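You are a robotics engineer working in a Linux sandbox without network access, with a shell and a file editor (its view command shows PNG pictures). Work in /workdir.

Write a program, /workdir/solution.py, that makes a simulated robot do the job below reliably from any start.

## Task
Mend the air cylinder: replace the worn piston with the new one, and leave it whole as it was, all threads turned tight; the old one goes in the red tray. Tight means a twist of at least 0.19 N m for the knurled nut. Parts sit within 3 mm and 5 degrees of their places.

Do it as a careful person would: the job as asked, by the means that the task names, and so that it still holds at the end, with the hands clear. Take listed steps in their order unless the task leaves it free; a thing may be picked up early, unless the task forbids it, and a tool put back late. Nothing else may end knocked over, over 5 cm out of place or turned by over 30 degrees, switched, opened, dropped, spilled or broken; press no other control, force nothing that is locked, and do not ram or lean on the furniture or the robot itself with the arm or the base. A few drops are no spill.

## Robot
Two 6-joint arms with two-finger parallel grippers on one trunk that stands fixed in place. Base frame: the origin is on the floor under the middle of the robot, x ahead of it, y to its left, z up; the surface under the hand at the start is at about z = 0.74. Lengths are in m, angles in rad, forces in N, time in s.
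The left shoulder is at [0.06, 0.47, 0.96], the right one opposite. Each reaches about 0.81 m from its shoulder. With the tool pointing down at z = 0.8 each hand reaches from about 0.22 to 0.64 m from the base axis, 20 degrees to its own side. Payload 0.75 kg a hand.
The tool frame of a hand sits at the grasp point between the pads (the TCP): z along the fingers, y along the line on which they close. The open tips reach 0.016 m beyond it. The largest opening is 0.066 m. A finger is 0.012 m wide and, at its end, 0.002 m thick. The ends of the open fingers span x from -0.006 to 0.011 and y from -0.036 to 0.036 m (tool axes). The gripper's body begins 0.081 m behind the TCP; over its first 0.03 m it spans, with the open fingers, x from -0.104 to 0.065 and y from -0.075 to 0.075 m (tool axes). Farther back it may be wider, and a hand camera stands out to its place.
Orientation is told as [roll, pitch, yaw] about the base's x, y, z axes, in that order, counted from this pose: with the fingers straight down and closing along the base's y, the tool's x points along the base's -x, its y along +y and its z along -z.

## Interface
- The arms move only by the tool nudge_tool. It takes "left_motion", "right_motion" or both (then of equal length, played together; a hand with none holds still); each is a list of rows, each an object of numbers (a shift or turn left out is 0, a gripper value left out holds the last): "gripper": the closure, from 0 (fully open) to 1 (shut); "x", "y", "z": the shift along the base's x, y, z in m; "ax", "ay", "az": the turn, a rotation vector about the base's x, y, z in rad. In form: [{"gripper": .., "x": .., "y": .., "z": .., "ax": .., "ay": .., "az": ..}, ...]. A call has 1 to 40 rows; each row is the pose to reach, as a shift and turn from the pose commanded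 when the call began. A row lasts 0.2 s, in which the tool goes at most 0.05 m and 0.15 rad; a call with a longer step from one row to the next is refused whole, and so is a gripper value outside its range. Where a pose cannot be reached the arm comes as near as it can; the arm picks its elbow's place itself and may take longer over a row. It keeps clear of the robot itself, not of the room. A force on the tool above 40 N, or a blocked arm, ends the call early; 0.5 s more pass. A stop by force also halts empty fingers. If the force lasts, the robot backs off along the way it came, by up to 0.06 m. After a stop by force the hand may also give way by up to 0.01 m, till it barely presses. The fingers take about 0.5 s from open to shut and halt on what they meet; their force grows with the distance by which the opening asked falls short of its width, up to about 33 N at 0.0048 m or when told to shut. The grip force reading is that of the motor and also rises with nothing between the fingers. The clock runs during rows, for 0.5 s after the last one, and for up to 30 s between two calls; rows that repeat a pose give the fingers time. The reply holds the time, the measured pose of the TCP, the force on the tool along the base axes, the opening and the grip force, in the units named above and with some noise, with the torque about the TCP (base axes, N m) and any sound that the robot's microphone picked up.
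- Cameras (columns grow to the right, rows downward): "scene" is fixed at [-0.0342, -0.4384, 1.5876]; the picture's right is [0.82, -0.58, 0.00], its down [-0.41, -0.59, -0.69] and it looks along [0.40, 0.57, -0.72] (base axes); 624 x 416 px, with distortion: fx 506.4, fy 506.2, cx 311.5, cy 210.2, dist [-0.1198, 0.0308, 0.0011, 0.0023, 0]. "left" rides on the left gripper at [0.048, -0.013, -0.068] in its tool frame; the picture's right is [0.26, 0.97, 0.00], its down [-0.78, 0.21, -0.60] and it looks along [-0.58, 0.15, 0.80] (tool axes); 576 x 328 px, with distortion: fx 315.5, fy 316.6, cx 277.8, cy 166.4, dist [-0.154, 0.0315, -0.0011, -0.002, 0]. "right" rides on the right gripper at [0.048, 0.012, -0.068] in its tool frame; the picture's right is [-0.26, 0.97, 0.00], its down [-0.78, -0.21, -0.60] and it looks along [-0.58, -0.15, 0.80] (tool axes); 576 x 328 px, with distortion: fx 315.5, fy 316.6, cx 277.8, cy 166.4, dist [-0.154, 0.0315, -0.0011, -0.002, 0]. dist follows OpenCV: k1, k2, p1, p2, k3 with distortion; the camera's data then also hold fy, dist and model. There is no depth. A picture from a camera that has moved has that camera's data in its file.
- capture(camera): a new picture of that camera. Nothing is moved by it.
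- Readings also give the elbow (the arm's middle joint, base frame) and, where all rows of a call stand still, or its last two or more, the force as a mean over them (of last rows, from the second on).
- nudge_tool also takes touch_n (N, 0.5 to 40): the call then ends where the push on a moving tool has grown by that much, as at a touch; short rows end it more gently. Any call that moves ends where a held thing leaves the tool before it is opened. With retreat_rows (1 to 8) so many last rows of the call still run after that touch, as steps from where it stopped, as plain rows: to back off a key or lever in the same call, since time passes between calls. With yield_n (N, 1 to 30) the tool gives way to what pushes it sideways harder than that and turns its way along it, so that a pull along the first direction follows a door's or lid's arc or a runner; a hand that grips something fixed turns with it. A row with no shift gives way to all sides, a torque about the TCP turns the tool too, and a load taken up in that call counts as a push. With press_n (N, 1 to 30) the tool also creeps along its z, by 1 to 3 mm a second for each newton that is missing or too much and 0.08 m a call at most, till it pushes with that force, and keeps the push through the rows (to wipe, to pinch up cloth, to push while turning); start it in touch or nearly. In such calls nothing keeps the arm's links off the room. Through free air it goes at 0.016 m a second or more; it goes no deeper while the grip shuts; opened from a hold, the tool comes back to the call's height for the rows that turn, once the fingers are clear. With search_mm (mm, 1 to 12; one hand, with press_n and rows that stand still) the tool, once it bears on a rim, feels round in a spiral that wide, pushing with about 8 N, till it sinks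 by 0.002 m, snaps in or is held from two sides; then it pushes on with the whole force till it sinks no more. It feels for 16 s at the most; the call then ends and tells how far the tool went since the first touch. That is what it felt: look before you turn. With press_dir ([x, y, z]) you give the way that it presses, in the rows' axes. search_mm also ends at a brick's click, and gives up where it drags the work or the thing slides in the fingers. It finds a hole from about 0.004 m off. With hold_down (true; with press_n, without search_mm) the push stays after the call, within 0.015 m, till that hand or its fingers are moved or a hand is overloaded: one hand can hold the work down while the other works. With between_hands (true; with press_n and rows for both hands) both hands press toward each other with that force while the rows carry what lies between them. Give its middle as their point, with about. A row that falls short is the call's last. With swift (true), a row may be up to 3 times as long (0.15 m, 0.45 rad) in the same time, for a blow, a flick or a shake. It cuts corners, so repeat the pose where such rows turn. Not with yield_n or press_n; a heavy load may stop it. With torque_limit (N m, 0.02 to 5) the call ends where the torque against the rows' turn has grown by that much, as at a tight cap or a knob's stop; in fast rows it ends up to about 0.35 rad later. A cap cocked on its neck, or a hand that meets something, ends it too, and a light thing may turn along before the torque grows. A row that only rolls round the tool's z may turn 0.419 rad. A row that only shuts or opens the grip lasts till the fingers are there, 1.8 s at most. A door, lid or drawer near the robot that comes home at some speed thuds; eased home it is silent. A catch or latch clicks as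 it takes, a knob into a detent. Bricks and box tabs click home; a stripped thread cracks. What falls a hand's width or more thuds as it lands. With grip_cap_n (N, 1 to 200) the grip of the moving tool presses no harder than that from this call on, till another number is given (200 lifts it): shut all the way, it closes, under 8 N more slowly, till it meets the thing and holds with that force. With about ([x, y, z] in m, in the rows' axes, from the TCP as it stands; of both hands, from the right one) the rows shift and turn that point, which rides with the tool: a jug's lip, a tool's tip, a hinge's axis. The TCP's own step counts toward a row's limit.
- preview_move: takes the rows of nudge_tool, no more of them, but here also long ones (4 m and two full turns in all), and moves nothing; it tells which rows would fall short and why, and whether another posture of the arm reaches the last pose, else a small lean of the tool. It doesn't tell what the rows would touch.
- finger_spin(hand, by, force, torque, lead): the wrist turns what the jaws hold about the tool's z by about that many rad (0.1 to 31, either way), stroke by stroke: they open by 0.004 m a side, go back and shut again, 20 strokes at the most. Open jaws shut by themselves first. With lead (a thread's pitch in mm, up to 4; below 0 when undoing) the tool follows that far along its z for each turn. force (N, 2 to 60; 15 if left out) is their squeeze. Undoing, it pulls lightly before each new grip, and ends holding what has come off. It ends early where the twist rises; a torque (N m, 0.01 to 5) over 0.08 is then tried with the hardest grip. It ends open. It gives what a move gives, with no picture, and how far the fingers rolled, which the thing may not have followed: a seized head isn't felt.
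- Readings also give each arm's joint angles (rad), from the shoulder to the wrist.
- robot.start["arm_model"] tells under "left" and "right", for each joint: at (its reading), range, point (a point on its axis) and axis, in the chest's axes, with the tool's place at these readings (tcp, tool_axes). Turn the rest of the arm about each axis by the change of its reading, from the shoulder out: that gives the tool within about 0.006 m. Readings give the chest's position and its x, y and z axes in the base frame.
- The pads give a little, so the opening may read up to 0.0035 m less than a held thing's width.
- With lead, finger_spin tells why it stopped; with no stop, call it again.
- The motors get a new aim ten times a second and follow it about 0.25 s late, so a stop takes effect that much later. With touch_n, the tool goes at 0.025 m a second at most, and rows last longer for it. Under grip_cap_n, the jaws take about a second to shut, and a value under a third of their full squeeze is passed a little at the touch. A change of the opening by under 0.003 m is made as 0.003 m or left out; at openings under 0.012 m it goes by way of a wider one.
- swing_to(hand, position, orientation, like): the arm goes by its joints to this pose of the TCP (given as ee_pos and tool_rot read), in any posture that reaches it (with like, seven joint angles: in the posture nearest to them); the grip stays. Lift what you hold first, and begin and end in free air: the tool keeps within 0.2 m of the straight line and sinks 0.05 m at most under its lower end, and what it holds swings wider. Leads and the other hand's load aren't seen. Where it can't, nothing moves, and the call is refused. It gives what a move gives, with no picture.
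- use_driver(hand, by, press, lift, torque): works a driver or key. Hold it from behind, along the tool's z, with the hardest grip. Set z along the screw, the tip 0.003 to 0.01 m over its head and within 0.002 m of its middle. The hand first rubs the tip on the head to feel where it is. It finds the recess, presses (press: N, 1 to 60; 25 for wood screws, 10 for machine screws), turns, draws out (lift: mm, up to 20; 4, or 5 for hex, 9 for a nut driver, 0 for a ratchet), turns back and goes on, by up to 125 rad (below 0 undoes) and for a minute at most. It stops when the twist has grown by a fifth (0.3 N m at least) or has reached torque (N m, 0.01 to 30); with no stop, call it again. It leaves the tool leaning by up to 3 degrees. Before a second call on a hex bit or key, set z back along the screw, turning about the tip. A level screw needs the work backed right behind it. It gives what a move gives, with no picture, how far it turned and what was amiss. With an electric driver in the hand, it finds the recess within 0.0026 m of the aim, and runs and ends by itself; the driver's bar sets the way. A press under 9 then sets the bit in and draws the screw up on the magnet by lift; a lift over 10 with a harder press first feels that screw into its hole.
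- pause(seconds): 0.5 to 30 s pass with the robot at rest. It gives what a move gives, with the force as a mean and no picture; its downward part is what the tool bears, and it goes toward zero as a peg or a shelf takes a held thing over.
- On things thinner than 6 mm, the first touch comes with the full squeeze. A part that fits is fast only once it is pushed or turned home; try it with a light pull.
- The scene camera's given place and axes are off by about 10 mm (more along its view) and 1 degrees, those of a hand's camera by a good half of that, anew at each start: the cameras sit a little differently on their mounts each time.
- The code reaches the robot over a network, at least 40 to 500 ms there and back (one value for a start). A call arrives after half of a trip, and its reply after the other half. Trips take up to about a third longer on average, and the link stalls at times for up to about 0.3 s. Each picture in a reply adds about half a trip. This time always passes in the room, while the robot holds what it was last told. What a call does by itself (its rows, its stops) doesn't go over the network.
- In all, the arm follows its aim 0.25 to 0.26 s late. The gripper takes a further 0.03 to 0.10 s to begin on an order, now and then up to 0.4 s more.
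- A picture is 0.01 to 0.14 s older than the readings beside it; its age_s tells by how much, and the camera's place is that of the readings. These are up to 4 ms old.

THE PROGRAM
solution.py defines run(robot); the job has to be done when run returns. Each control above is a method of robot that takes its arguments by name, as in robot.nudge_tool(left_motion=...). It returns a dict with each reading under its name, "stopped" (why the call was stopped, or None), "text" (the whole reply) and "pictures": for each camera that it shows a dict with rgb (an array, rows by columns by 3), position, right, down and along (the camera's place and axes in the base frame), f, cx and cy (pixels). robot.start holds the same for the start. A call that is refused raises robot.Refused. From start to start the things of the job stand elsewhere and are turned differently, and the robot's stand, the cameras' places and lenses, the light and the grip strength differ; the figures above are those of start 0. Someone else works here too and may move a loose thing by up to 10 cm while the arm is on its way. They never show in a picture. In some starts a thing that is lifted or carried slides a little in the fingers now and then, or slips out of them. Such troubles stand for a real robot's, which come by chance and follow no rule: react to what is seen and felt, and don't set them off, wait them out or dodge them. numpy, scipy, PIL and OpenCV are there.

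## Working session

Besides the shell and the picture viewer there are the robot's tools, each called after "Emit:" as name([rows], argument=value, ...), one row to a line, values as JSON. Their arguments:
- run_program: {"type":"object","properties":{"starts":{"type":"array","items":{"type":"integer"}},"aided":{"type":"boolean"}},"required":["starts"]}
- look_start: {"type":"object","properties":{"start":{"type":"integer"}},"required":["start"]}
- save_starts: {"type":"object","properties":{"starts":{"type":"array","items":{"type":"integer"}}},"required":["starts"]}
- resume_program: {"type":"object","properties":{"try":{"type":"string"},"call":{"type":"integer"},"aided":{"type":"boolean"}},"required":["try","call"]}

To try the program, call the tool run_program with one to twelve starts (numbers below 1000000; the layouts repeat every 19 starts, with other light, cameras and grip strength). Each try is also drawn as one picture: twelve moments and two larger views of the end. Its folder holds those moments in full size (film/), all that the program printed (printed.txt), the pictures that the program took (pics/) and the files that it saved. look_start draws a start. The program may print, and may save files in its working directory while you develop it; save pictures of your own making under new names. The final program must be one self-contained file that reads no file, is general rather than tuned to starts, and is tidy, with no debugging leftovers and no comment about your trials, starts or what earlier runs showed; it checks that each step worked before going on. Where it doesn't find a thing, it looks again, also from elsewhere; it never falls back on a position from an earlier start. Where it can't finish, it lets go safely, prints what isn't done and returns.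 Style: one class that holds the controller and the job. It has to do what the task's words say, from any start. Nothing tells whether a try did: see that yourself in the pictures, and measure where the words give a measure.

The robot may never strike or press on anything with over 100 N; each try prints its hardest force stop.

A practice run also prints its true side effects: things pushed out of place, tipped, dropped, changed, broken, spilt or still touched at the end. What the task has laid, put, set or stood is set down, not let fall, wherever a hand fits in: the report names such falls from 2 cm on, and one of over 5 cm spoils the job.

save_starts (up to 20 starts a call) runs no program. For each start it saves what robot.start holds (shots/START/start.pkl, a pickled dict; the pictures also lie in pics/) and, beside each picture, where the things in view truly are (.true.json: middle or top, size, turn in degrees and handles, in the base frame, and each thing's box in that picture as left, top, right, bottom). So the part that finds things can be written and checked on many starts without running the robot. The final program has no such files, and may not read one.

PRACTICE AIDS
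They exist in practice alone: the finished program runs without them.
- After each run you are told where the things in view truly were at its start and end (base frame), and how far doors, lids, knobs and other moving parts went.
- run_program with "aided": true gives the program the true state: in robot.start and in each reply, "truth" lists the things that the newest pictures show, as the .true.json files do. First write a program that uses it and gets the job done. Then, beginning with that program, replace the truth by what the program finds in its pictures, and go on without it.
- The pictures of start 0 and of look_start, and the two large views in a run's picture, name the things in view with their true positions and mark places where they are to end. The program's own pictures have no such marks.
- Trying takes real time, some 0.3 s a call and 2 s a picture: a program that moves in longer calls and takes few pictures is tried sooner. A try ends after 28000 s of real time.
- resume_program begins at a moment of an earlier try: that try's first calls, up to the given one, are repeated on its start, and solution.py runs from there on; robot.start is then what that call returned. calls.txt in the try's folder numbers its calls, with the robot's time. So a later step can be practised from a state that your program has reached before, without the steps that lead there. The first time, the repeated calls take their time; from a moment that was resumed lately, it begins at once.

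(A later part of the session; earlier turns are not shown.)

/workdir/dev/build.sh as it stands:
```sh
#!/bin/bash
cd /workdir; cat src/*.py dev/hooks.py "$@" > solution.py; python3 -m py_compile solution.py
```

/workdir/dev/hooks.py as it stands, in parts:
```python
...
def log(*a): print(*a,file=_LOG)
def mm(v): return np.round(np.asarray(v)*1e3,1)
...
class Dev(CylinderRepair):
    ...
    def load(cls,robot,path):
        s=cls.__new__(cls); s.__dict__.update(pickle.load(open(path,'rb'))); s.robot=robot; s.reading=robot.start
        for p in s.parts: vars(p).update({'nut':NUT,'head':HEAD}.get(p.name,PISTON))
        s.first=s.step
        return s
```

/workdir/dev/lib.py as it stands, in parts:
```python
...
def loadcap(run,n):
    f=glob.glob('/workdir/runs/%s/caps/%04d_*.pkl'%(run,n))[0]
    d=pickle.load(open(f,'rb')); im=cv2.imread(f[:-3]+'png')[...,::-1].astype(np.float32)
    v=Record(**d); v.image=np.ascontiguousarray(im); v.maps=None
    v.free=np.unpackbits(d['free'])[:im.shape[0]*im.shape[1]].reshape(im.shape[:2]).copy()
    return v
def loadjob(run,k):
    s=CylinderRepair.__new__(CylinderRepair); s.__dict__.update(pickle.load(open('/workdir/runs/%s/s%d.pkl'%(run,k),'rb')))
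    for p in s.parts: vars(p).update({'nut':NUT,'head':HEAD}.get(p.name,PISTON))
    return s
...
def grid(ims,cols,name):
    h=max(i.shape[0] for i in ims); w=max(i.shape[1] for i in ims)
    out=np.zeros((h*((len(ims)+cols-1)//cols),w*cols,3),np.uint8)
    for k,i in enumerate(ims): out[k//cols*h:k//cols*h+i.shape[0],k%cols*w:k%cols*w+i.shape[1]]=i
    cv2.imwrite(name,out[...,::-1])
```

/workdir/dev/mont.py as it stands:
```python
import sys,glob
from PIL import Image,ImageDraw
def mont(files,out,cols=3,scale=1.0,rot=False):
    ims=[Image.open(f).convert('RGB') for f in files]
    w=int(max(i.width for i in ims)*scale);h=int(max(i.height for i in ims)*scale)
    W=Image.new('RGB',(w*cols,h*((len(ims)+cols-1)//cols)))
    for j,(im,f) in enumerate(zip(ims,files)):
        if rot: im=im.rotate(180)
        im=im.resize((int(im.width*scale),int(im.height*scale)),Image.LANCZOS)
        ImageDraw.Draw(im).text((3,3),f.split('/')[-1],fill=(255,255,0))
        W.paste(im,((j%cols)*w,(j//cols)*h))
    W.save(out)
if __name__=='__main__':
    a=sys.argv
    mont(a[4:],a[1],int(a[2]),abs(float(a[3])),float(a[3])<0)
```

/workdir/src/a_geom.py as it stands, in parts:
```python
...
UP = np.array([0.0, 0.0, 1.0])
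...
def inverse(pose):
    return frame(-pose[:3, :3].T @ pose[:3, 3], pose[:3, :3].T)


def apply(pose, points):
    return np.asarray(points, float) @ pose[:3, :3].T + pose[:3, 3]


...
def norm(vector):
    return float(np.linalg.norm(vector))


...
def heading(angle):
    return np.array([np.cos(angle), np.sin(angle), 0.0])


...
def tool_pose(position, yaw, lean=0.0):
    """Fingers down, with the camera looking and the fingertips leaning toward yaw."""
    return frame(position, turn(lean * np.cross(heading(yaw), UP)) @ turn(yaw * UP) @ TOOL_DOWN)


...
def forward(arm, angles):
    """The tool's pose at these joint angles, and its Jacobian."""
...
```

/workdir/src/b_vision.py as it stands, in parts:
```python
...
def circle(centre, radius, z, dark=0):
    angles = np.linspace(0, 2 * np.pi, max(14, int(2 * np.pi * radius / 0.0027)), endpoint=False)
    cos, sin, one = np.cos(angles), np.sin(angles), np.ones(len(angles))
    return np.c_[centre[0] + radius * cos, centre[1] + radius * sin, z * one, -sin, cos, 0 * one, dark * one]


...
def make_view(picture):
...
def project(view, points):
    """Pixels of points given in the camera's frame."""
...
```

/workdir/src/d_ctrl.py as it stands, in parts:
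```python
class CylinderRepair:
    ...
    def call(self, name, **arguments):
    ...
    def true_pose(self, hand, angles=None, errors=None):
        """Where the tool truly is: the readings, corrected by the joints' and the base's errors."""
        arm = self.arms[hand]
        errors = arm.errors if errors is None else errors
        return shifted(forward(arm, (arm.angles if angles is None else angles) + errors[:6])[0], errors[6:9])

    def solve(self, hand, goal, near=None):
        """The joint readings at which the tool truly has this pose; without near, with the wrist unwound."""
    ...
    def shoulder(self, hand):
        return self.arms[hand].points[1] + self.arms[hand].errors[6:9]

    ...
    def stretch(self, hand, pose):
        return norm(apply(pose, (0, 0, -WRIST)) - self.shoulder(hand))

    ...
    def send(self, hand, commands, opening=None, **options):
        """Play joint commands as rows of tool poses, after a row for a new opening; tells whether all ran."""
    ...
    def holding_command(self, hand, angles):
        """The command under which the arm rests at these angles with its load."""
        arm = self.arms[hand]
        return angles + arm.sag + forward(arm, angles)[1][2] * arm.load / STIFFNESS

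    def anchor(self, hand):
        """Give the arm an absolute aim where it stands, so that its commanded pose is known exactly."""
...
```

```bash
cd /workdir && sed -n 76,81p runs/017_start0/calls.txt | cut -c1-200; cat > solution.py <<'E'
def run(robot):
    print(robot.start['right_opening'])
    r=robot.capture(camera='right'); print(r.get('truth'))
    r=robot.pause(seconds=1); print(r['right_opening'])
    r=robot.capture(camera='scene')
E
grep -v '^ *\(File\|~\|raise\|h,l\|hand, lean\|self\.\)' runs/017_start13/dev.log | cut -c1-190 | grep -v 'stroke' | sed -n 14,140p
```

```text
76 181.5 s nudge_tool
77 183.4 s nudge_tool
78 184.2 s swing_to
79 185.2 s nudge_tool
80 187.5 s nudge_tool
81 188.4 s swing_to
== #46 t=103.8 taking off the nuts cpu 21
  #49 sight right True 0.87 374 0.2 0.2 0.1 0.4 0.3 -0.7
 #49 near nut [(0.92, 56), (0.92, 56)] [-38.9 -37.4   0.4] err [-0.9  0.6  0.9] tilt 0.1/0
 #49 located nut right lean 0.00
  #69 r rise 0.015 pos -1.7 -0.9 1.9 | tilt 0.01 q7 -2.89 | lag -1 -24 -12 0 19 0 | F 5.2 5.9 -19.5 Mz -0.03 | open 0.0235 33.2
  #74 r rise 0.015 pos -1.5 -0.9 11.2 | tilt 0.00 q7 -2.89 | lag -1 -8 -4 0 0 -1 | F -0.1 0.5 -1.8 Mz -0.01 | open 0.0233 33.5
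  #75 r rise 0.030 pos -1.2 -1.7 26.0 | tilt 0.01 q7 -2.89 | lag 0 -8 -5 2 -1 0 | F -0.8 0.0 -1.2 Mz -0.06 | open 0.0233 32.7
  #76 grip nut 0.84 49 7 contact [-0.6 -0.  11.3] axis [-0.038  0.001] at [-41.1 -40.2  45.5] err [-1.2  0.7  0. ] tilt 1.4/1 F [-0.8, 0.0, -1.2]
 #76 set_down nut [  79.7 -138.8  -98. ]
  #81 grip nut 0.88 50 7 contact [-0.6 -0.  11.4] axis [0.003 0.003] at [  81.4 -138.4  -63.2] err [-2.9 -1.6  0.3] tilt 2.3/2 F [0.6, 0.8, -0.1]
  #82 r release z=-0.2 pos 488.5 -250.8 762.7 | tilt 0.01 q7 0.05 | lag 0 8 -4 1 -3 0 | F -2.4 -1.2 1.9 Mz 0.02 | open 0.0233 32.7
 #86 near nut [(0.84, 51)] [  78.5 -139.4  -98.3] err [-3.5 -1.4 -0.8] tilt 0.0/0
 #86 located nut right lean 0.00
  #90 sight right False 0.73 37 0.0 -0.5 -0.5 -0.6 0.7 1.1
 #90 near nut [(0.85, 52), (0.85, 52)] [38.6 37.   0.1] err [ 0.6 -1.   0.6] tilt 0.1/0
 #90 located nut right lean 0.00
  #115 r rise 0.015 pos -1.5 -1.6 7.7 | tilt 0.02 q7 -2.89 | lag 0 -9 -12 0 6 0 | F 0.2 -0.2 -0.5 Mz 0.01 | open 0.0235 33.1
  #116 r rise 0.030 pos -0.6 -0.7 23.4 | tilt 0.03 q7 -2.89 | lag 0 -10 -9 1 7 0 | F 5.3 3.8 0.2 Mz -0.02 | open 0.0235 32.9
  #117 grip nut 0.86 50 7 contact [1.1 0.1 6.9] axis [0.017 0.   ] at [36.5 34.7 39.9] err [ 0.8 -1.   0.4] tilt 2.6/2 F [5.3, 3.8, 0.2]
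 #117 set_down nut [  29.7 -178.8  -98. ]
  #122 grip nut 0.86 50 7 contact [0.5 0.  9.4] axis [0.009 0.001] at [  30.7 -177.8  -65.5] err [-3.2 -0.8 -0. ] tilt 0.7/1 F [-0.9, -1.0, 0.5]
  #123 r release z=-0.1 pos 441.3 -289.2 760.8 | tilt 0.01 q7 0.05 | lag 0 4 6 -2 -8 4 | F -0.9 -0.6 4.6 Mz 0.03 | open 0.0233 33.1
 #127 near nut [(0.85, 52)] [  30.8 -178.3  -98.3] err [-3.2 -1.3 -0.8] tilt 0.0/0
 #127 located nut right lean 0.00
  #131 sight right True 0.84 177 0.1 -0.3 -0.5 1.7 2.5 -0.7
 #131 near nut [(0.87, 54), (0.87, 54)] [-37.7  38.5   0.5] err [0.2 0.5 1. ] tilt 0.2/0
 #131 located nut right lean 0.00
  #151 r rise 0.015 pos -1.5 -0.9 2.1 | tilt 0.02 q7 -2.90 | lag -1 -19 -14 0 20 3 | F 5.4 6.4 -13.5 Mz 0.05 | open 0.0235 33.1
  #156 r rise 0.015 pos -1.1 -1.6 9.5 | tilt 0.01 q7 -2.90 | lag 0 -11 -4 0 -1 0 | F -1.1 -0.8 -1.6 Mz 0.0 | open 0.0233 33.3
  #157 r rise 0.030 pos -0.9 -1.3 23.5 | tilt 0.03 q7 -2.90 | lag 0 -10 -8 1 5 -1 | F 2.0 1.4 -0.6 Mz 0.01 | open 0.0233 33.2
  #158 grip nut 0.83 48 7 contact [-0.6  0.1  9. ] axis [0.011 0.002] at [-40.2  35.2  42. ] err [1.  0.4 0.5] tilt 2.0/2 F [2.0, 1.4, -0.6]
 #158 set_down nut [-130.3  101.2  -98. ]
  #163 grip nut 0.67 39 7 contact [-0.7 -0.   9.4] axis [ 0.015 -0.005] at [-131.   102.1  -62.7] err [1.  3.1 0.8] tilt 0.6/1 F [-1.6, -0.2, -0.5]
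  #164 r release z=1.2 pos 281.0 -8.3 762.1 | tilt 0.01 q7 -0.94 | lag 1 2 13 -6 -12 6 | F -0.5 -1.2 8.9 Mz 0.01 | open 0.0233 32.7
 #168 near nut [(0.65, 40)] [-129.6  103.4  -97.2] err [1.4 3.5 0.3] tilt 0.1/0
 #168 located nut right lean 0.00
  #172 sight right False 0.76 57 -0.1 0.1 -0.1 0.0 2.9 -0.8
 #172 near nut [(0.84, 51), (0.85, 52)] [ 37.2 -38.9   0. ] err [-0.8 -0.9  0.5] tilt 0.1/0
 #172 located nut right lean 0.00
  #195 r rise 0.015 pos -1.3 -0.9 9.9 | tilt 0.01 q7 -2.89 | lag 0 -10 -4 0 1 2 | F -1.1 -0.7 -1.5 Mz 0.03 | open 0.0233 33.1
  #196 r rise 0.030 pos -1.7 -1.3 24.2 | tilt 0.02 q7 -2.89 | lag 0 -10 -6 0 -1 -2 | F -0.5 -0.9 -2.2 Mz 0.03 | open 0.0233 32.7
  #197 grip nut 0.78 46 7 contact [-0.1  0.1  8.3] axis [ 0.014 -0.001] at [ 34.1 -41.2  42.1] err [-0.7 -1.   0.6] tilt 2.1/1 F [-0.5, -0.9, -2.2]
 #197 set_down nut [  79.7 -208.8  -98. ]
  #202 grip nut 0.81 48 7 contact [-0.2  0.1  8.3] axis [-0.005 -0.006] at [  78.5 -208.7  -64.8] err [-4.4 -1.7 -0.3] tilt 1.3/1 F [0.2, -0.3, -0.4]
  #203 r release z=-0.4 pos 491.0 -320.1 759.4 | tilt 0.01 q7 0.06 | lag 1 2 8 1 -9 0 | F -0.7 -0.4 6.5 Mz -0.01 | open 0.0233 33.0
 #207 near nut [(0.9, 56)] [  81.1 -208.8  -98.4] err [-3.9 -1.8 -0.9] tilt 0.0/0
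 #207 located nut right lean 0.00
== #207 t=530.0 lifting off the head cpu 30
  #211 sight right False 0.63 49 -1.5 -0.3 0.8 -6.0 0.2 -0.1
 #211 near head [(0.9, 149), (0.35, 58)] [-1.5 -1.3 -0.5] err [-1.5 -1.3 -0.5] tilt 0.5/0
 #211 located head right lean 0.00
  #214 r rise 0.090 pos -0.3 -0.1 83.8 | tilt 0.01 q7 0.06 | lag -1 -14 -2 3 1 -4 | F -0.4 -0.7 -6.2 Mz -0.02 | open 0.0346 33.3
  #215 grip head 0.90 129 7 contact [-2.2  0.1 10.9] axis [-0.001 -0.003] at [-0.1 -0.2 84.4] err [-0.1 -0.2  0.4] tilt 0.6/0 F [-0.4, -0.7, -6.2]
 #215 set_down head [ -90.3 -178.8  -82. ]
  #219 grip head 0.85 122 7 contact [-2.3  0.1 10.9] axis [-0.002 -0.006] at [ -87.6 -177.2  -44.9] err [-3.6  1.8  0.1] tilt 0.3/1 F [1.7, 1.2, -5.0]
  #220 r release z=0.7 pos 320.8 -289.4 778.5 | tilt 0.01 q7 -0.15 | lag 0 8 6 -4 0 5 | F 1.3 -0.5 -2.9 Mz 0.05 | open 0.0346 32.9
 #225 near head [(0.96, 192)] [ -87.6 -176.9  -82.2] err [-3.6  2.1 -0.2] tilt 0.4/0
 #225 located head right lean 0.00
== #225 t=570.2 putting the worn piston in the tray cpu 32
  #229 sight right True 0.87 219 0.1 0.3 -0.3 0.5 0.1 -2.3
 #229 near worn piston [(0.86, 57), (0.52, 84)] [ -0.1   0.1 -67.9] err [ 0.  -0.1  0.6] tilt 0.2/0
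 #229 located worn piston right lean 0.62
 #231 tray [ 81.7 190.2 -98. ] 84 [(array([ 0.078,  0.192, -0.083]), -96.0)]
  #234 r rise 0.100 pos -0.5 -0.8 95.1 | tilt 0.62 q7 0.07 | lag 0 -8 -8 4 6 -6 | F 0.2 0.6 -6.1 Mz 0.0 | open 0.0154 33.3
  #235 grip worn piston 0.89 70 7 contact [ 1.6 -0.1  7. ] axis [-0.571 -0.002] at [-0.1 -0.7 27.5] err [ 0.5 -0.1 -0. ] tilt 0.6/0 F [0.2, 0.6, -6.1]
  #239 grip worn piston 0.89 70 7 contact [ 1.7 -0.   7. ] axis [-0.571 -0.001] at [ 82.6 193.2 -34.6] err [ 4.1 -0.6  0.9] tilt 0.9/1 F [-4.2, -4.3, -4.2]
 #241 tray [ 81.7 190.2 -98. ] 84 [(array([ 0.078,  0.192, -0.083]), -96.0)]
 #241 set_down worn piston [ 81.7 190.2 -94. ]
  #243 grip worn piston 0.89 70 7 contact [ 1.7 -0.   7. ] axis [-0.569 -0.001] at [ 80.3 190.6 -61.7] err [ 3.4 -1.4  0.8] tilt 0.1/0 F [-1.3, -0.8, -5.0]
  #244 r release z=4.7 pos 490.2 78.5 849.4 | tilt 0.61 q7 0.05 | lag -1 -2 17 -2 -10 2 | F -3.1 -3.1 -2.6 Mz 0.01 | open 0.0154 33.1
 #255 near worn piston [(0.79, 176)] [ 82.3 191.9 -95.5] err [ 4.3 -1.6 -1. ] tilt 0.5/0
 #255 located worn piston left lean 0.02
 #257 tray [ 81.7 190.2 -98. ] 84 [(array([ 0.078,  0.192, -0.083]), -96.0)]
== #257 t=635.2 fitting the new piston cpu 36
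 #265 near new piston [(0.89, 169)] [ -85.5  189.1 -101.2] err [ 4.7  4.3 -2.7] tilt 0.3/0
 #265 located new piston right lean 0.11
  #268 r rise 0.030 pos -0.8 -2.1 14.4 | tilt 0.09 q7 0.05 | lag 1 -18 -19 0 16 0 | F 4.0 7.8 -4.7 Mz 0.02 | open 0.0154 33.1
  #269 grip new piston 0.78 93 7 contact [-0.9 -0.2 -0.9] axis [-0.1  0. ] at [-87.7 185.4 -85.3] err [ 3.7  3.1 -0.8] tilt 0.7/1 F [4.0, 7.8, -4.7]
!! #270 t=668.6 nudge_tool | stopped in row 6 (right hand): the arm was blocked; the commanded pose is now the measured one
!! RECOVER ine 737, in rise
    super().follow(h,poses,**o)
RuntimeError: the right hand met something

!! #272 t=673.0 nudge_tool | stopped in row 13 (right hand): the arm was blocked; the commanded pose is now the measured one
!! RECOVER ock'],name,time.process_time())); self.step=k; self.dump('s%d'%k); f()
RuntimeError: the right hand met something

!! #274 t=677.6 nudge_tool | stopped in row 14 (right hand): the arm was blocked; the commanded pose is now the measured one
!! #276 t=680.6 nudge_tool | stopped in row 6 (right hand): the arm was blocked; the commanded pose is now the measured one
END 277 681.7
```

Emit:
resume_program(try="017_start0", call=77, aided=true)

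```text
start 0: the program ran to its end; ended at 185 s after 3 calls; force stops 0; side effects: cy nut2 is still touched; picture: runs/018_start0/film.png
truly, at the start (base frame, m): new piston middle [0.231, 0.255, 0.802], turned -117.0 degrees; cylinder head middle [0.326, -0.01, 0.839], turned -90.0 degrees; knurled nut middle [0.288, 0.028, 0.846], turned -90.0 degrees; knurled nut middle [0.364, 0.028, 0.846], turned -90.0 degrees; knurled nut middle [0.288, -0.048, 0.846], turned -90.0 degrees; knurled nut middle [0.364, -0.048, 0.846], turned -90.0 degrees; worn piston middle [0.326, -0.01, 0.832], turned -90.0 degrees; red tray top [0.376, 0.187, 0.744], turned -95.0 degrees; red tray middle [0.376, 0.187, 0.755], turned -95.0 degrees; cylinder leaflet middle [0.635, -0.053, 0.873], turned -79.0 degrees; black plug middle [0.412, 0.365, 0.746], turned -90.0 degrees; black lead middle [0.288, 0.39, 0.743]; black plug middle [0.412, 0.415, 0.746], turned -90.0 degrees; black plug middle [0.412, 0.465, 0.746], turned -90.0 degrees; black lead middle [0.288, 0.49, 0.743]; black plug middle [0.412, 0.515, 0.746], turned -90.0 degrees
truly, at the end (base frame, m): new piston middle [0.231, 0.255, 0.802], turned -117.0 degrees; cylinder head middle [0.326, -0.01, 0.839], turned -90.0 degrees; knurled nut middle [0.288, 0.028, 0.846], turned -90.0 degrees; knurled nut middle [0.285, -0.052, 0.856], turned 51.0 degrees; worn piston middle [0.326, -0.01, 0.832], turned -90.0 degrees; red tray top [0.376, 0.187, 0.744], turned -95.0 degrees; red tray middle [0.376, 0.187, 0.755], turned -95.0 degrees; black lead middle [0.288, 0.39, 0.743]; black lead middle [0.288, 0.49, 0.743]; black plug middle [0.412, 0.415, 0.746], turned -90.0 degrees; black plug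 middle [0.412, 0.465, 0.746], turned -90.0 degrees; cylinder leaflet middle [0.635, -0.053, 0.873], turned -79.0 degrees; black plug middle [0.412, 0.365, 0.746], turned -90.0 degrees; black plug middle [0.412, 0.515, 0.746], turned -90.0 degrees; black plug middle [0.412, 0.564, 0.746], turned -90.0 degrees
0.0202
[{'name': 'new piston', 'centre': [0.231, 0.255, 0.802], 'size': [0.079, 0.079, 0.125], 'yaw': -117.0, 'tilt': 0, 'foot_top_z': [0.74, 0.865]}, {'name': 'cylinder head', 'centre': [0.326, -0.01, 0.839], 'size': [0.1, 0.1, 0.034], 'yaw': -90.0, 'tilt': 0, 'foot_top_z': [0.822, 0.856]}, {'name': 'knurled nut', 'centre': [0.288, 0.028, 0.846], 'size': [0.025, 0.025, 0.017], 'yaw': -90.0, 'tilt': 0, 'foot_top_z': [0.838, 0.855]}, {'name': 'knurled nut', 'centre': [0.364, 0.028, 0.846], 'size': [0.025, 0.025, 0.017], 'yaw': -90.0, 'tilt': 0, 'foot_top_z': [0.838, 0.855]}, {'name': 'knurled nut', 'centre': [0.285, -0.052, 0.856], 'size': [0.025, 0.025, 0.017], 'yaw': 50.0, 'tilt': 39, 'foot_top_z': [0.841, 0.87]}, {'name': 'knurled nut', 'centre': [0.364, -0.048, 0.846], 'size': [0.025, 0.025, 0.017], 'yaw': -90.0, 'tilt': 0, 'foot_top_z': [0.838, 0.855]}, {'name': 'worn piston', 'centre': [0.326, -0.01, 0.832], 'size': [0.079, 0.079, 0.125], 'yaw': -90.0, 'tilt': 0, 'foot_top_z': [0.77, 0.895]}, {'name': 'red tray', 'top': [0.376, 0.187, 0.744], 'size': [0.138, 0.128], 'yaw': -95.0}, {'name': 'red tray', 'centre': [0.376, 0.187, 0.755], 'size': [0.15, 0.14, 0.03], 'yaw': -95.0, 'tilt': 0, 'foot_top_z': [0.74, 0.77]}, {'name': 'black lead', 'centre': [0.288, 0.39, 0.743], 'corners': [[0.39, 0.415, 0.746], [0.2, 0.403, 0.742], [0.201, 0.372, 0.742], [0.39, 0.365, 0.746]], 'top_z': 0.746}, {'name': 'black lead', 'centre': [0.288, 0.49, 0.743], 'corners': [[0.39, 0.515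, 0.746], [0.2, 0.503, 0.742], [0.201, 0.472, 0.742], [0.39, 0.465, 0.746]], 'top_z': 0.746}, {'name': 'black plug', 'centre': [0.412, 0.415, 0.746], 'size': [0.013, 0.013, 0.048], 'yaw': -90.0, 'tilt': 90, 'foot_top_z': [0.74, 0.753]}, {'name': 'black plug', 'centre': [0.412, 0.465, 0.746], 'size': [0.013, 0.013, 0.048], 'yaw': -90.0, 'tilt': 90, 'foot_top_z': [0.74, 0.753]}, {'name': 'cylinder leaflet', 'centre': [0.635, -0.053, 0.873], 'size': [0.42, 0.193, 0.265], 'yaw': -79.0, 'tilt': 0, 'foot_top_z': [0.74, 1.005]}, {'name': 'black plug', 'centre': [0.412, 0.365, 0.746], 'size': [0.013, 0.013, 0.048], 'yaw': -90.0, 'tilt': 90, 'foot_top_z': [0.74, 0.753]}, {'name': 'black plug', 'centre': [0.412, 0.515, 0.746], 'size': [0.013, 0.013, 0.048], 'yaw': -90.0, 'tilt': 90, 'foot_top_z': [0.74, 0.753]}]
0.0202
```

```bash
cd /workdir && ls runs/018_start0/pics runs/017_start13/film; python3 dev/mont.py /tmp/o.png 2 1.0 runs/018_start0/pics/*right.png $(ls runs/017_start13/film/* | tail -3) runs/017_start13/caps/0269_right.png
```

```text
runs/017_start13/film:
00_0s.png
01_24s.png
02_72s.png
03_99s.png
04_122s.png
05_179s.png
06_229s.png
07_328s.png
08_409s.png
09_512s.png
10_636s.png
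11_682s.png

runs/018_start0/pics:
101_right.json
101_right.png
103_scene.json
103_scene.png
```

View /tmp/o.png

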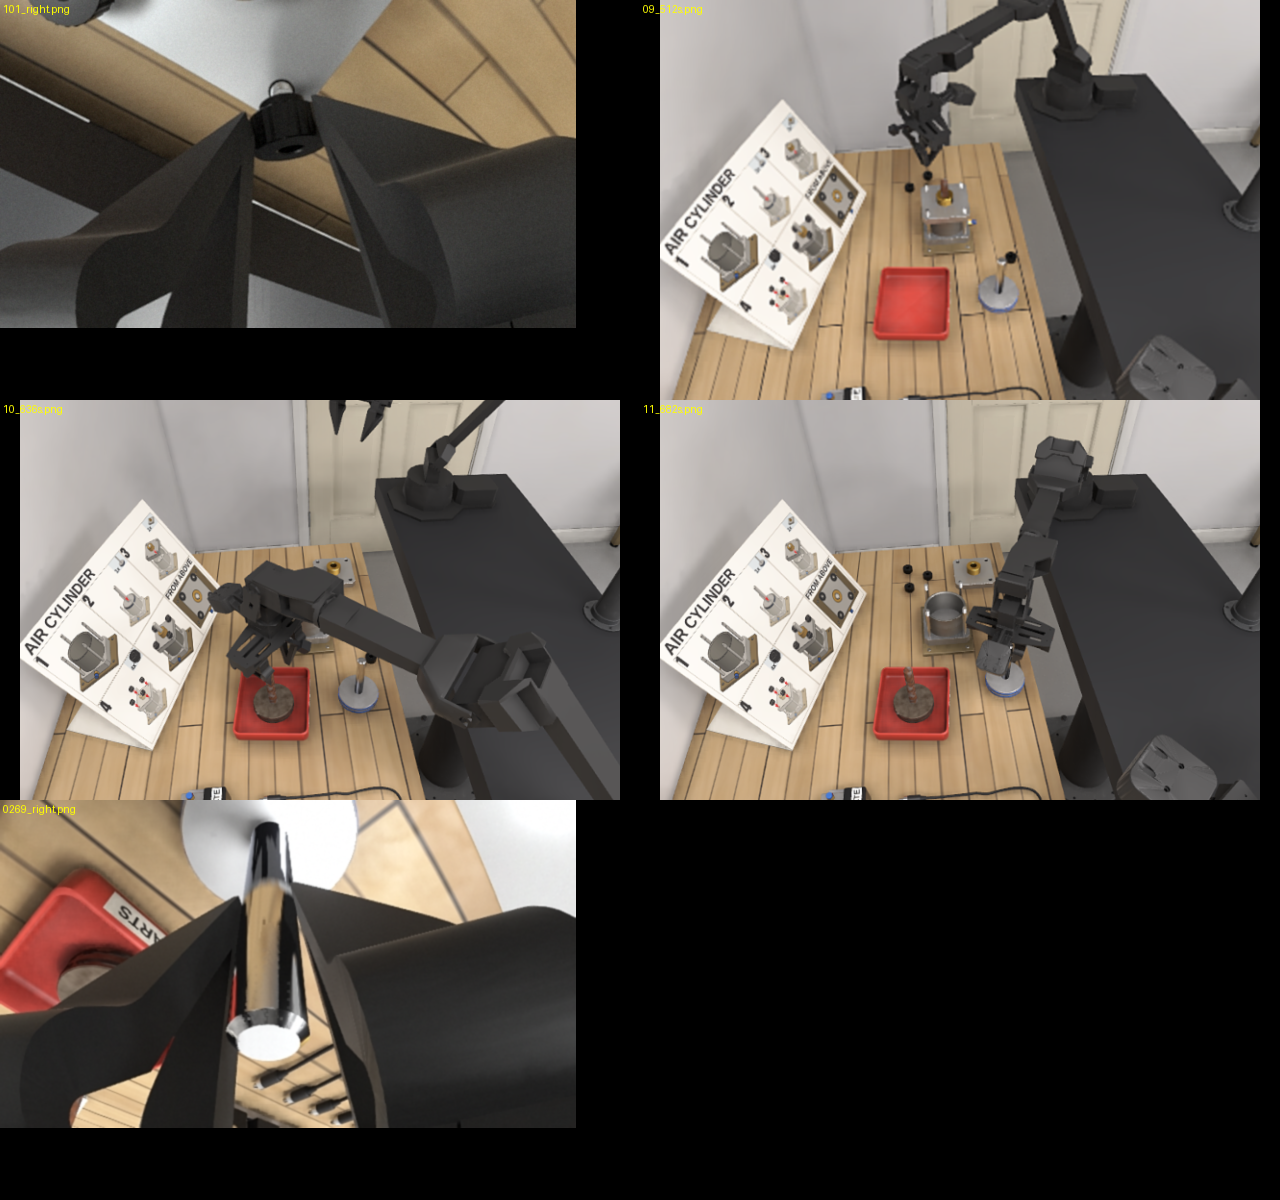

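```bash
cd /workdir && cat > /tmp/a.py <<'E'
exec(open('/workdir/dev/lib.py').read())
j=loadjob('017_start13',4)
a=j.arms['right']; print(a.limits, a.errors[:9], a.sag)
for n in (117,158,215,235,239,265,269):
    v=loadcap('017_start13',n); print(n,v.angles, 'stretch',j.stretch('right',v.tool), v.tool[:3,3])
for q4 in (0.6,0.5,.4,.35,.3,.25,.2,.15,.1,0):
    q=v.angles.copy(); q[2]=q4; print(q4, j.stretch('right',j.true_pose('right',q)))
E
python3 /tmp/a.py; sed -n 266,277p runs/017_start13/calls.txt
```

```text
[[-3.0543 -1.8151  0.0349 -3.0543 -1.8326 -3.0543]
 [ 3.0543  1.2217  3.1067  3.0543  2.1991  3.0543]] [-0.0064  0.0004  0.0036 -0.0429 -0.037  -0.0557 -0.0289  0.0076  0.0008] [-0.0002 -0.016  -0.0067  0.0011 -0.0011 -0.0007]
117 [ 0.756   0.9036  0.6739  0.0411  1.6251 -2.8941] stretch 0.5884954200195199 [ 0.4464 -0.0765  0.8963]
158 [ 0.8578  0.6407  1.1455  0.041   1.4126 -2.8955] stretch 0.5385913686276831 [ 0.3709 -0.0751  0.9005]
215 [0.7533 0.5981 1.0718 0.0421 1.5152 0.0556] stretch 0.5481990571539976 [ 0.4087 -0.1129  0.9443]
235 [0.7544 0.1989 1.7424 0.0347 0.6167 0.0669] stretch 0.4326358243363479 [ 0.4074 -0.1144  0.9701]
239 [0.8738 1.0992 0.3786 0.0419 1.0749 0.0577] stretch 0.6030405364775693 [0.4902 0.0787 0.908 ]
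265 [1.0789 0.8275 0.8403 0.0449 1.4033 0.0572] stretch 0.5742384577705928 [0.3082 0.0476 0.8907]
269 [1.0795 1.0908 0.4678 0.0441 1.5289 0.0539] stretch 0.600018602313997 [0.3226 0.0747 0.8497]
0.6 0.5932237546525404
0.5 0.5986025129399094
0.4 0.602485229721595
0.35 0.6038623920452003
0.3 0.6048621972831896
0.25 0.6054840204053321
0.2 0.6057274726782802
0.15 0.6055924019077312
0.1 0.6050788925332319
0 0.6029180784368454
266 662.0 s nudge_tool
267 663.2 s nudge_tool
268 666.1 s nudge_tool
269 666.4 s capture
270 668.6 s nudge_tool
271 669.7 s swing_to
272 673.0 s nudge_tool
273 674.1 s swing_to
274 677.6 s nudge_tool
275 678.6 s swing_to
276 680.6 s nudge_tool
277 681.7 s swing_to
```

```bash
cd /workdir && cat > solution.py <<'E'
def run(robot):
    def show(r): print({k:r[k] for k in ('right_ee_pos','right_tool_rot','right_ft_force','right_ft_torque','right_joint angles','right_elbow')}, r['stopped'])
    show(robot.start)
    for rows in ([{'z':0.01*k} for k in range(1,6)], [{'z':0.01*k,'x':-0.002*k,'y':-0.004*k} for k in range(1,6)]):
        print(robot.preview_move(right_motion=rows)['text'][:900])
    r=robot.nudge_tool(right_motion=[{'z':0.004*k,'x':-0.001*k,'y':-0.002*k} for k in range(1,6)]); show(r)
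    r=robot.nudge_tool(right_motion=[{'z':0.004*k,'x':-0.001*k,'y':-0.002*k} for k in range(1,6)]); show(r)
    r=robot.nudge_tool(right_motion=[{'z':0.004*k,'x':-0.001*k,'y':-0.002*k} for k in range(1,6)]); show(r)
    robot.capture(camera='scene');robot.capture(camera='left')
E
```

```text
(no output)
```

Emit:
resume_program(try="017_start13", call=268)

```text
start 13: the program ran to its end; ended at 673 s after 7 calls; force stops 0; side effects: cy piston is still touched; picture: runs/019_start13/film.png
truly, at the start (base frame, m): new piston middle [0.336, 0.075, 0.802], turned 49.0 degrees; cylinder head middle [0.426, -0.11, 0.839], turned -90.0 degrees; knurled nut middle [0.388, -0.072, 0.846], turned -90.0 degrees; knurled nut middle [0.464, -0.072, 0.846], turned -90.0 degrees; knurled nut middle [0.388, -0.148, 0.846], turned -90.0 degrees; knurled nut middle [0.464, -0.148, 0.846], turned -90.0 degrees; worn piston middle [0.426, -0.11, 0.832], turned -90.0 degrees; red tray top [0.504, 0.082, 0.744], turned -96.0 degrees; red tray middle [0.504, 0.082, 0.755], turned -96.0 degrees; black lead middle [0.388, 0.29, 0.743]; black plug middle [0.512, 0.265, 0.746], turned -90.0 degrees; black lead middle [0.388, 0.39, 0.743]
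truly, at the end (base frame, m): new piston middle [0.32, 0.043, 0.803], turned 48.0 degrees; cylinder head middle [0.342, -0.289, 0.757], turned -90.0 degrees; knurled nut middle [0.295, -0.01, 0.749], turned -43.0 degrees; knurled nut middle [0.46, -0.287, 0.749], turned -111.0 degrees; knurled nut middle [0.508, -0.248, 0.749], turned -110.0 degrees; knurled nut middle [0.511, -0.317, 0.749], turned -116.0 degrees; worn piston middle [0.504, 0.083, 0.806], turned -84.0 degrees; red tray top [0.504, 0.082, 0.744], turned -96.0 degrees; red tray middle [0.504, 0.082, 0.755], turned -96.0 degrees; black lead middle [0.388, 0.29, 0.743]; black plug middle [0.512, 0.265, 0.746], turned -90.0 degrees; black lead middle [0.388, 0.39, 0.743]; black plug middle [0.512, 0.315, 0.746], turned -90.0 degrees; black plug middle [0.512, 0.365, 0.746], turned -90.0 degrees; black plug middle [0.512, 0.464, 0.746], turned -90.0 degrees; black plug middle [0.512, 0.415, 0.746], turned -90.0 degrees
{'right_ee_pos': [0.3375, 0.0671, 0.8501], 'right_tool_rot': [0.047, -0.053, 1.023], 'right_ft_force': [5.2, 8.4, -5.8], 'right_ft_torque': [-0.07, 0.04, 0.02], 'right_joint angles': [1.079, 1.091, 0.0, 0.468, 0.044, 1.529, 0.054], 'right_elbow': [0.1991, -0.211, 1.046]} None
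right hand would fall short: row 3, 4, 5 (row 3: the arm is stretched; short by 0.007 m and 0.0 rad; no clear posture reaches the last pose from here; it does with the tool turned by [0.227, -0.14, -0.017] rad about the base axes)
every row is in reach
{'right_ee_pos': [0.3316, 0.0556, 0.8354], 'right_tool_rot': [0.044, -0.002, 1.023], 'right_ft_force': [13.4, 25.8, -1.0], 'right_ft_torque': [0.01, 0.08, -0.02], 'right_joint angles': [1.079, 1.066, 0.0, 0.564, 0.044, 1.508, 0.052], 'right_elbow': [0.1981, -0.2131, 1.053]} None
{'right_ee_pos': [0.3284, 0.0503, 0.8358], 'right_tool_rot': [0.042, 0.016, 1.023], 'right_ft_force': [-3.3, -5.0, -3.6], 'right_ft_torque': [-0.07, -0.01, -0.01], 'right_joint angles': [1.08, 1.042, 0.0, 0.611, 0.044, 1.503, 0.054], 'right_elbow': [0.1959, -0.2148, 1.0599]} stopped in row 4 (right hand): the arm was blocked; the commanded pose is now the measured one
{'right_ee_pos': [0.3226, 0.0385, 0.8361], 'right_tool_rot': [0.04, 0.046, 1.023], 'right_ft_force': [4.4, 7.3, -4.4], 'right_ft_torque': [-0.01, 0.02, -0.02], 'right_joint angles': [1.079, 0.99, 0.0, 0.712, 0.044, 1.484, 0.052], 'right_elbow': [0.1941, -0.22, 1.075]} None
```

```bash
cd /workdir && cat > dev/e13.py <<'E'
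def run(robot):
    j=Dev.load(robot,'/workdir/runs/017_start13/s3.pkl'); h='right'; a=j.arms[h]
    j.call('pause',seconds=0.5); a.load=4.5; j.anchor(h)
    def go(q,n=None):
        c=j.holding_command(h,q); n=int(np.abs(c-a.command).max()/0.045)+2
        j.send(h,list(np.linspace(a.command,c,n+1)[1:]))
    q=a.angles.copy(); q[0]=-0.1; q[1]-=0.0; go(q)
    for lean,z in ((0,0.9),(0.5,0.9)):
      for r in ((0.46,0.5,0.53,0.56,0.58) if lean==0 else (0.55,0.6,0.63,0.66)):
        P=tool_pose(j.shoulder(h)*[1,1,0]+r*heading(-0.1)+z*UP,-0.1,lean)
        q=j.solve(h,P); go(q); q0=a.angles.copy()
        c=a.command.copy(); rows=[c-[0,0.01*k,0,0,0,0] for k in (1,2,3,4,5,5,5,5)]
        j.send(h,rows); rd=j.reading
        w=np.r_[rd[h+'_ft_force'],rd[h+'_ft_torque']]; J=forward(a,a.angles)[1]
        log(lean,r,'q0',q0[[1,2,4]],'moved q2 %.4f'%(a.angles[1]-q0[1]),'cmd-q',mm(a.command-a.angles)[[1,2,4]],'tau',(J.T@w)[[1,2,4]].round(2),'elbow r %.3f'%norm((rd[h+'_elbow']-a.points[1])[:2]))
      q=j.solve(h,tool_pose(j.shoulder(h)*[1,1,0]+0.46*heading(-0.1)+z*UP,-0.1,0.3)); go(q); log('back',mm(a.command-a.angles))
E
dev/build.sh dev/e13.py
```

```text
(no output)
```

Emit:
resume_program(try="017_start13", call=235)

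```text
start 13: the program ran to its end; ended at 655 s after 24 calls; force stops 0; side effects: cy worn is still touched; picture: runs/020_start13/film.png
truly, at the start (base frame, m): new piston middle [0.336, 0.075, 0.802], turned 49.0 degrees; cylinder head middle [0.426, -0.11, 0.839], turned -90.0 degrees; knurled nut middle [0.388, -0.072, 0.846], turned -90.0 degrees; knurled nut middle [0.464, -0.072, 0.846], turned -90.0 degrees; knurled nut middle [0.388, -0.148, 0.846], turned -90.0 degrees; knurled nut middle [0.464, -0.148, 0.846], turned -90.0 degrees; worn piston middle [0.426, -0.11, 0.832], turned -90.0 degrees; red tray top [0.504, 0.082, 0.744], turned -96.0 degrees; red tray middle [0.504, 0.082, 0.755], turned -96.0 degrees; black lead middle [0.388, 0.29, 0.743]; black plug middle [0.512, 0.265, 0.746], turned -90.0 degrees; black lead middle [0.388, 0.39, 0.743]
truly, at the end (base frame, m): new piston middle [0.336, 0.075, 0.802], turned 49.0 degrees; cylinder head middle [0.342, -0.289, 0.757], turned -90.0 degrees; knurled nut middle [0.295, -0.01, 0.749], turned -43.0 degrees; knurled nut middle [0.46, -0.287, 0.749], turned -111.0 degrees; knurled nut middle [0.508, -0.248, 0.749], turned -110.0 degrees; knurled nut middle [0.511, -0.317, 0.749], turned -116.0 degrees; worn piston middle [0.678, -0.518, 0.811], turned -143.0 degrees; red tray top [0.504, 0.082, 0.744], turned -96.0 degrees; black lead middle [0.388, 0.39, 0.743]; black lead middle [0.388, 0.29, 0.743]; black plug middle [0.512, 0.464, 0.746], turned -90.0 degrees; black plug middle [0.512, 0.415, 0.746], turned -90.0 degrees; black plug middle [0.512, 0.265, 0.746], turned -90.0 degrees
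```

```bash
cd /workdir && cat runs/020_start13/dev.log
```

```text
0 0.46 q0 [0.4174 1.507  1.2345] moved q2 -0.0144 cmd-q [-43.7 -13.6  -0.9] tau [ 2.28  1.07 -0.35] elbow r 0.173
0 0.5 q0 [0.5526 1.2863 1.3216] moved q2 -0.0128 cmd-q [-47.7 -10.7  -0.6] tau [ 2.15  0.64 -0.66] elbow r 0.205
0 0.53 q0 [0.6686 1.0793 1.413 ] moved q2 -0.0180 cmd-q [-43.9 -12.8   1.2] tau [ 2.09 -0.12 -1.19] elbow r 0.229
0 0.56 q0 [0.8121 0.8181 1.5316] moved q2 -0.0147 cmd-q [-48.1 -14.1   2.4] tau [ 1.94 -0.54 -1.74] elbow r 0.256
0 0.58 q0 [0.9477 0.5638 1.6511] moved q2 0.0029 cmd-q [-60.7   0.3  -4.5] tau [ 2.49  0.57 -1.06] elbow r 0.279
back [  0.4 -44.3   0.6   1.8 -12.   -0.4]
0.5 0.55 q0 [0.4354 1.5703 0.6665] moved q2 -0.0162 cmd-q [-46.8 -14.6  -6.2] tau [3.   1.41 0.16] elbow r 0.177
0.5 0.6 q0 [0.5954 1.3005 0.7679] moved q2 -0.0109 cmd-q [-52.3 -15.7  -8.8] tau [3.97 2.06 0.3 ] elbow r 0.215
0.5 0.63 q0 [0.7065 1.0965 0.8604] moved q2 -0.0089 cmd-q [-53.4 -14.6  -7.9] tau [ 3.16  1.19 -0.13] elbow r 0.238
0.5 0.66 q0 [0.8457 0.841  0.9761] moved q2 0.0012 cmd-q [-63.1 -14.8  -8.4] tau [ 3.12  0.63 -0.7 ] elbow r 0.264
!! #248 t=653.6 nudge_tool | stopped in row 6 (right hand): the arm was blocked; the commanded pose is now the measured one
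back [  0.5 -27.  -12.8   1.1  -6.2  -0.2]
```

```bash
cd /workdir && cat > dev/e13.py <<'E'
def run(robot):
    j=Dev.load(robot,'/workdir/runs/017_start13/s3.pkl')
    j.call('pause',seconds=0.5)
    for h,load,cases in (('right',4.5,[(0,.44),(0,.48),(0,.51),(0,.53),(0,.55),(.5,.54),(.5,.57),(.5,.59),(.5,.61),(.9,.6),(.9,.63),(.9,.66)]),('left',0,[(0,.45),(0,.55),(0,.59),(.5,.68),(.9,.75)])):
      a=j.arms[h]; a.load=load; j.anchor(h)
      def go(q,st=0.03):
        c=j.holding_command(h,q); n=min(int(np.abs(c-a.command).max()/st)+2,40)
        j.send(h,list(np.linspace(a.command,c,n+1)[1:]))
      b=-0.1 if h=='right' else -0.3
      q=a.angles.copy(); q[0]=b; go(q)
      for lean,r in cases:
        z=0.88 if h=='right' else 0.9
        P=tool_pose(j.shoulder(h)*[1,1,0]+r*heading(b)+z*UP,b,lean)
        q=j.solve(h,P); go(q); q0=a.angles.copy(); el=norm((j.reading[h+'_elbow']-a.points[1])[:2])
        c=a.command.copy(); rows=[c-[0,0.055*k,0,0,0,0] for k in (1,2,3)]
        t0=j.reading['clock']; ok=j.send(h,rows); out=[(j.reading['clock']-t0,a.angles[1]-q0[1])]
        for _ in range(2): j.call('pause',seconds=0.5); out.append((j.reading['clock']-t0,a.angles[1]-q0[1]))
        w=r-.2*np.sin(lean); M=.843*el+.948*w+(.365+load/9.81)*r
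        log(h[0],lean,r,'e %.3f M %.3f'%(el,M),'lag0',mm(c-q0)[1],ok,' '.join('%.2f:%.3f'%o for o in out),'lag',mm(a.command-a.angles)[1])
dev=1
E
dev/build.sh dev/e13.py
```

```text
(no output)
```

Emit:
resume_program(try="017_start13", call=235)

```text
start 13: the program crashed; ended at 722 s after 62 calls; force stops 0; side effects: cy worn is still touched; picture: runs/021_start13/film.png
truly, at the start (base frame, m): new piston middle [0.336, 0.075, 0.802], turned 49.0 degrees; cylinder head middle [0.426, -0.11, 0.839], turned -90.0 degrees; knurled nut middle [0.388, -0.072, 0.846], turned -90.0 degrees; knurled nut middle [0.464, -0.072, 0.846], turned -90.0 degrees; knurled nut middle [0.388, -0.148, 0.846], turned -90.0 degrees; knurled nut middle [0.464, -0.148, 0.846], turned -90.0 degrees; worn piston middle [0.426, -0.11, 0.832], turned -90.0 degrees; red tray top [0.504, 0.082, 0.744], turned -96.0 degrees; red tray middle [0.504, 0.082, 0.755], turned -96.0 degrees; black lead middle [0.388, 0.29, 0.743]; black plug middle [0.512, 0.265, 0.746], turned -90.0 degrees; black lead middle [0.388, 0.39, 0.743]
truly, at the end (base frame, m): new piston middle [0.336, 0.075, 0.802], turned 49.0 degrees; cylinder head middle [0.342, -0.289, 0.757], turned -90.0 degrees; knurled nut middle [0.295, -0.01, 0.749], turned -43.0 degrees; knurled nut middle [0.46, -0.287, 0.749], turned -111.0 degrees; knurled nut middle [0.508, -0.248, 0.749], turned -110.0 degrees; knurled nut middle [0.511, -0.317, 0.749], turned -116.0 degrees; worn piston middle [0.728, -0.523, 0.848], turned -143.0 degrees; red tray top [0.504, 0.082, 0.744], turned -96.0 degrees; black plug middle [0.512, 0.315, 0.746], turned -90.0 degrees; black plug middle [0.512, 0.365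, 0.746], turned -90.0 degrees; black plug middle [0.512, 0.265, 0.746], turned -90.0 degrees; black plug middle [0.512, 0.415, 0.746], turned -90.0 degrees; black plug middle [0.512, 0.464, 0.746], turned -90.0 degrees; black lead middle [0.388, 0.29, 0.743]; black lead middle [0.388, 0.39, 0.743]; red tray middle [0.504, 0.082, 0.755], turned -96.0 degrees
Traceback (most recent call last):
  File "solution.py", line 1534, in run
    q=j.solve(h,P); go(q); q0=a.angles.copy(); el=norm((j.reading[h+'_elbow']-a.points[1])[:2])
  File "solution.py", line 641, in solve
    raise RuntimeError("a pose is out of the %s arm's reach" % hand)
RuntimeError: a pose is out of the left arm's reach
```

```bash
cd /workdir && cat runs/021_start13/dev.log
```

```text
r 0 0.44 e 0.168 M 0.921 lag0 -8.5 True 1.50:-0.133 2.80:-0.134 4.10:-0.134 lag -39.5
r 0 0.48 e 0.198 M 1.017 lag0 -12.4 True 1.50:-0.135 2.90:-0.135 4.20:-0.137 lag -40.6
r 0 0.51 e 0.221 M 1.090 lag0 -12.2 True 1.50:-0.129 2.80:-0.130 4.10:-0.131 lag -46.6
r 0 0.53 e 0.236 M 1.138 lag0 -10.9 True 1.40:-0.126 2.70:-0.126 4.00:-0.127 lag -49.1
r 0 0.55 e 0.252 M 1.187 lag0 -13.0 True 1.40:-0.122 2.80:-0.123 4.10:-0.124 lag -54.3
r 0.5 0.54 e 0.189 M 1.025 lag0 -45.5 True 1.50:-0.162 2.80:-0.163 4.10:-0.165 lag -45.8
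r 0.5 0.57 e 0.201 M 1.088 lag0 -10.1 True 1.40:-0.134 2.70:-0.135 4.00:-0.135 lag -39.7
r 0.5 0.59 e 0.216 M 1.136 lag0 -13.6 True 1.40:-0.132 2.70:-0.132 4.10:-0.133 lag -45.9
r 0.5 0.61 e 0.230 M 1.184 lag0 -11.3 True 1.50:-0.133 2.80:-0.133 4.10:-0.134 lag -42.0
r 0.9 0.6 e 0.202 M 1.085 lag0 -12.4 True 1.40:-0.124 2.70:-0.125 4.00:-0.126 lag -51.8
r 0.9 0.63 e 0.221 M 1.154 lag0 -14.2 True 1.40:-0.129 2.80:-0.130 4.10:-0.130 lag -48.7
!! #274 t=692.8 nudge_tool | stopped in row 3 (right hand): the arm was blocked; the commanded pose is now the measured one
r 0.9 0.66 e 0.238 M 1.221 lag0 -14.4 False 2.80:-0.003 4.10:-0.002 5.50:-0.002 lag -28.1
l 0 0.45 e 0.169 M 0.733 lag0 -5.8 True 1.60:-0.138 2.90:-0.142 4.20:-0.142 lag -28.4
l 0 0.55 e 0.251 M 0.934 lag0 -9.2 True 1.50:-0.131 2.80:-0.133 4.10:-0.133 lag -40.8
```

```bash
cd /workdir && cat > /tmp/a.py <<'E'
exec(open('/workdir/dev/lib.py').read())
ims=[]
for s in (0,3,8,13):
    st=pickle.load(open('/workdir/shots/%d/start.pkl'%s,'rb')); v=make_view(st['pictures']['scene'])
    im=cv2.resize((255*(v.image.clip(0,255)/255.)**.6).astype(np.uint8),None,fx=1.2,fy=1.2)
    print(v.pose[:3,3])
    for x,z,col in ((.2,.88,(255,0,0)),(.15,.88,(0,255,0)),(.1,.88,(0,0,255))):
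        P=np.array([(x,y,z) for y in np.arange(-.6,.61,.03)]); c=apply(inverse(v.pose),P); ok=c[:,2]>.2
        for p in project(v,c[ok]): cv2.circle(im,tuple((p*1.2).round().astype(int).tolist()),2,col,-1)
    ims.append(im)
grid(ims,2,'/tmp/o.png')
E
python3 /tmp/a.py
```

```text
[-0.0342 -0.4384  1.5876]
[0.4017 0.7589 1.3542]
[0.0384 0.3577 1.621 ]
[0.4492 0.5249 1.4739]
```

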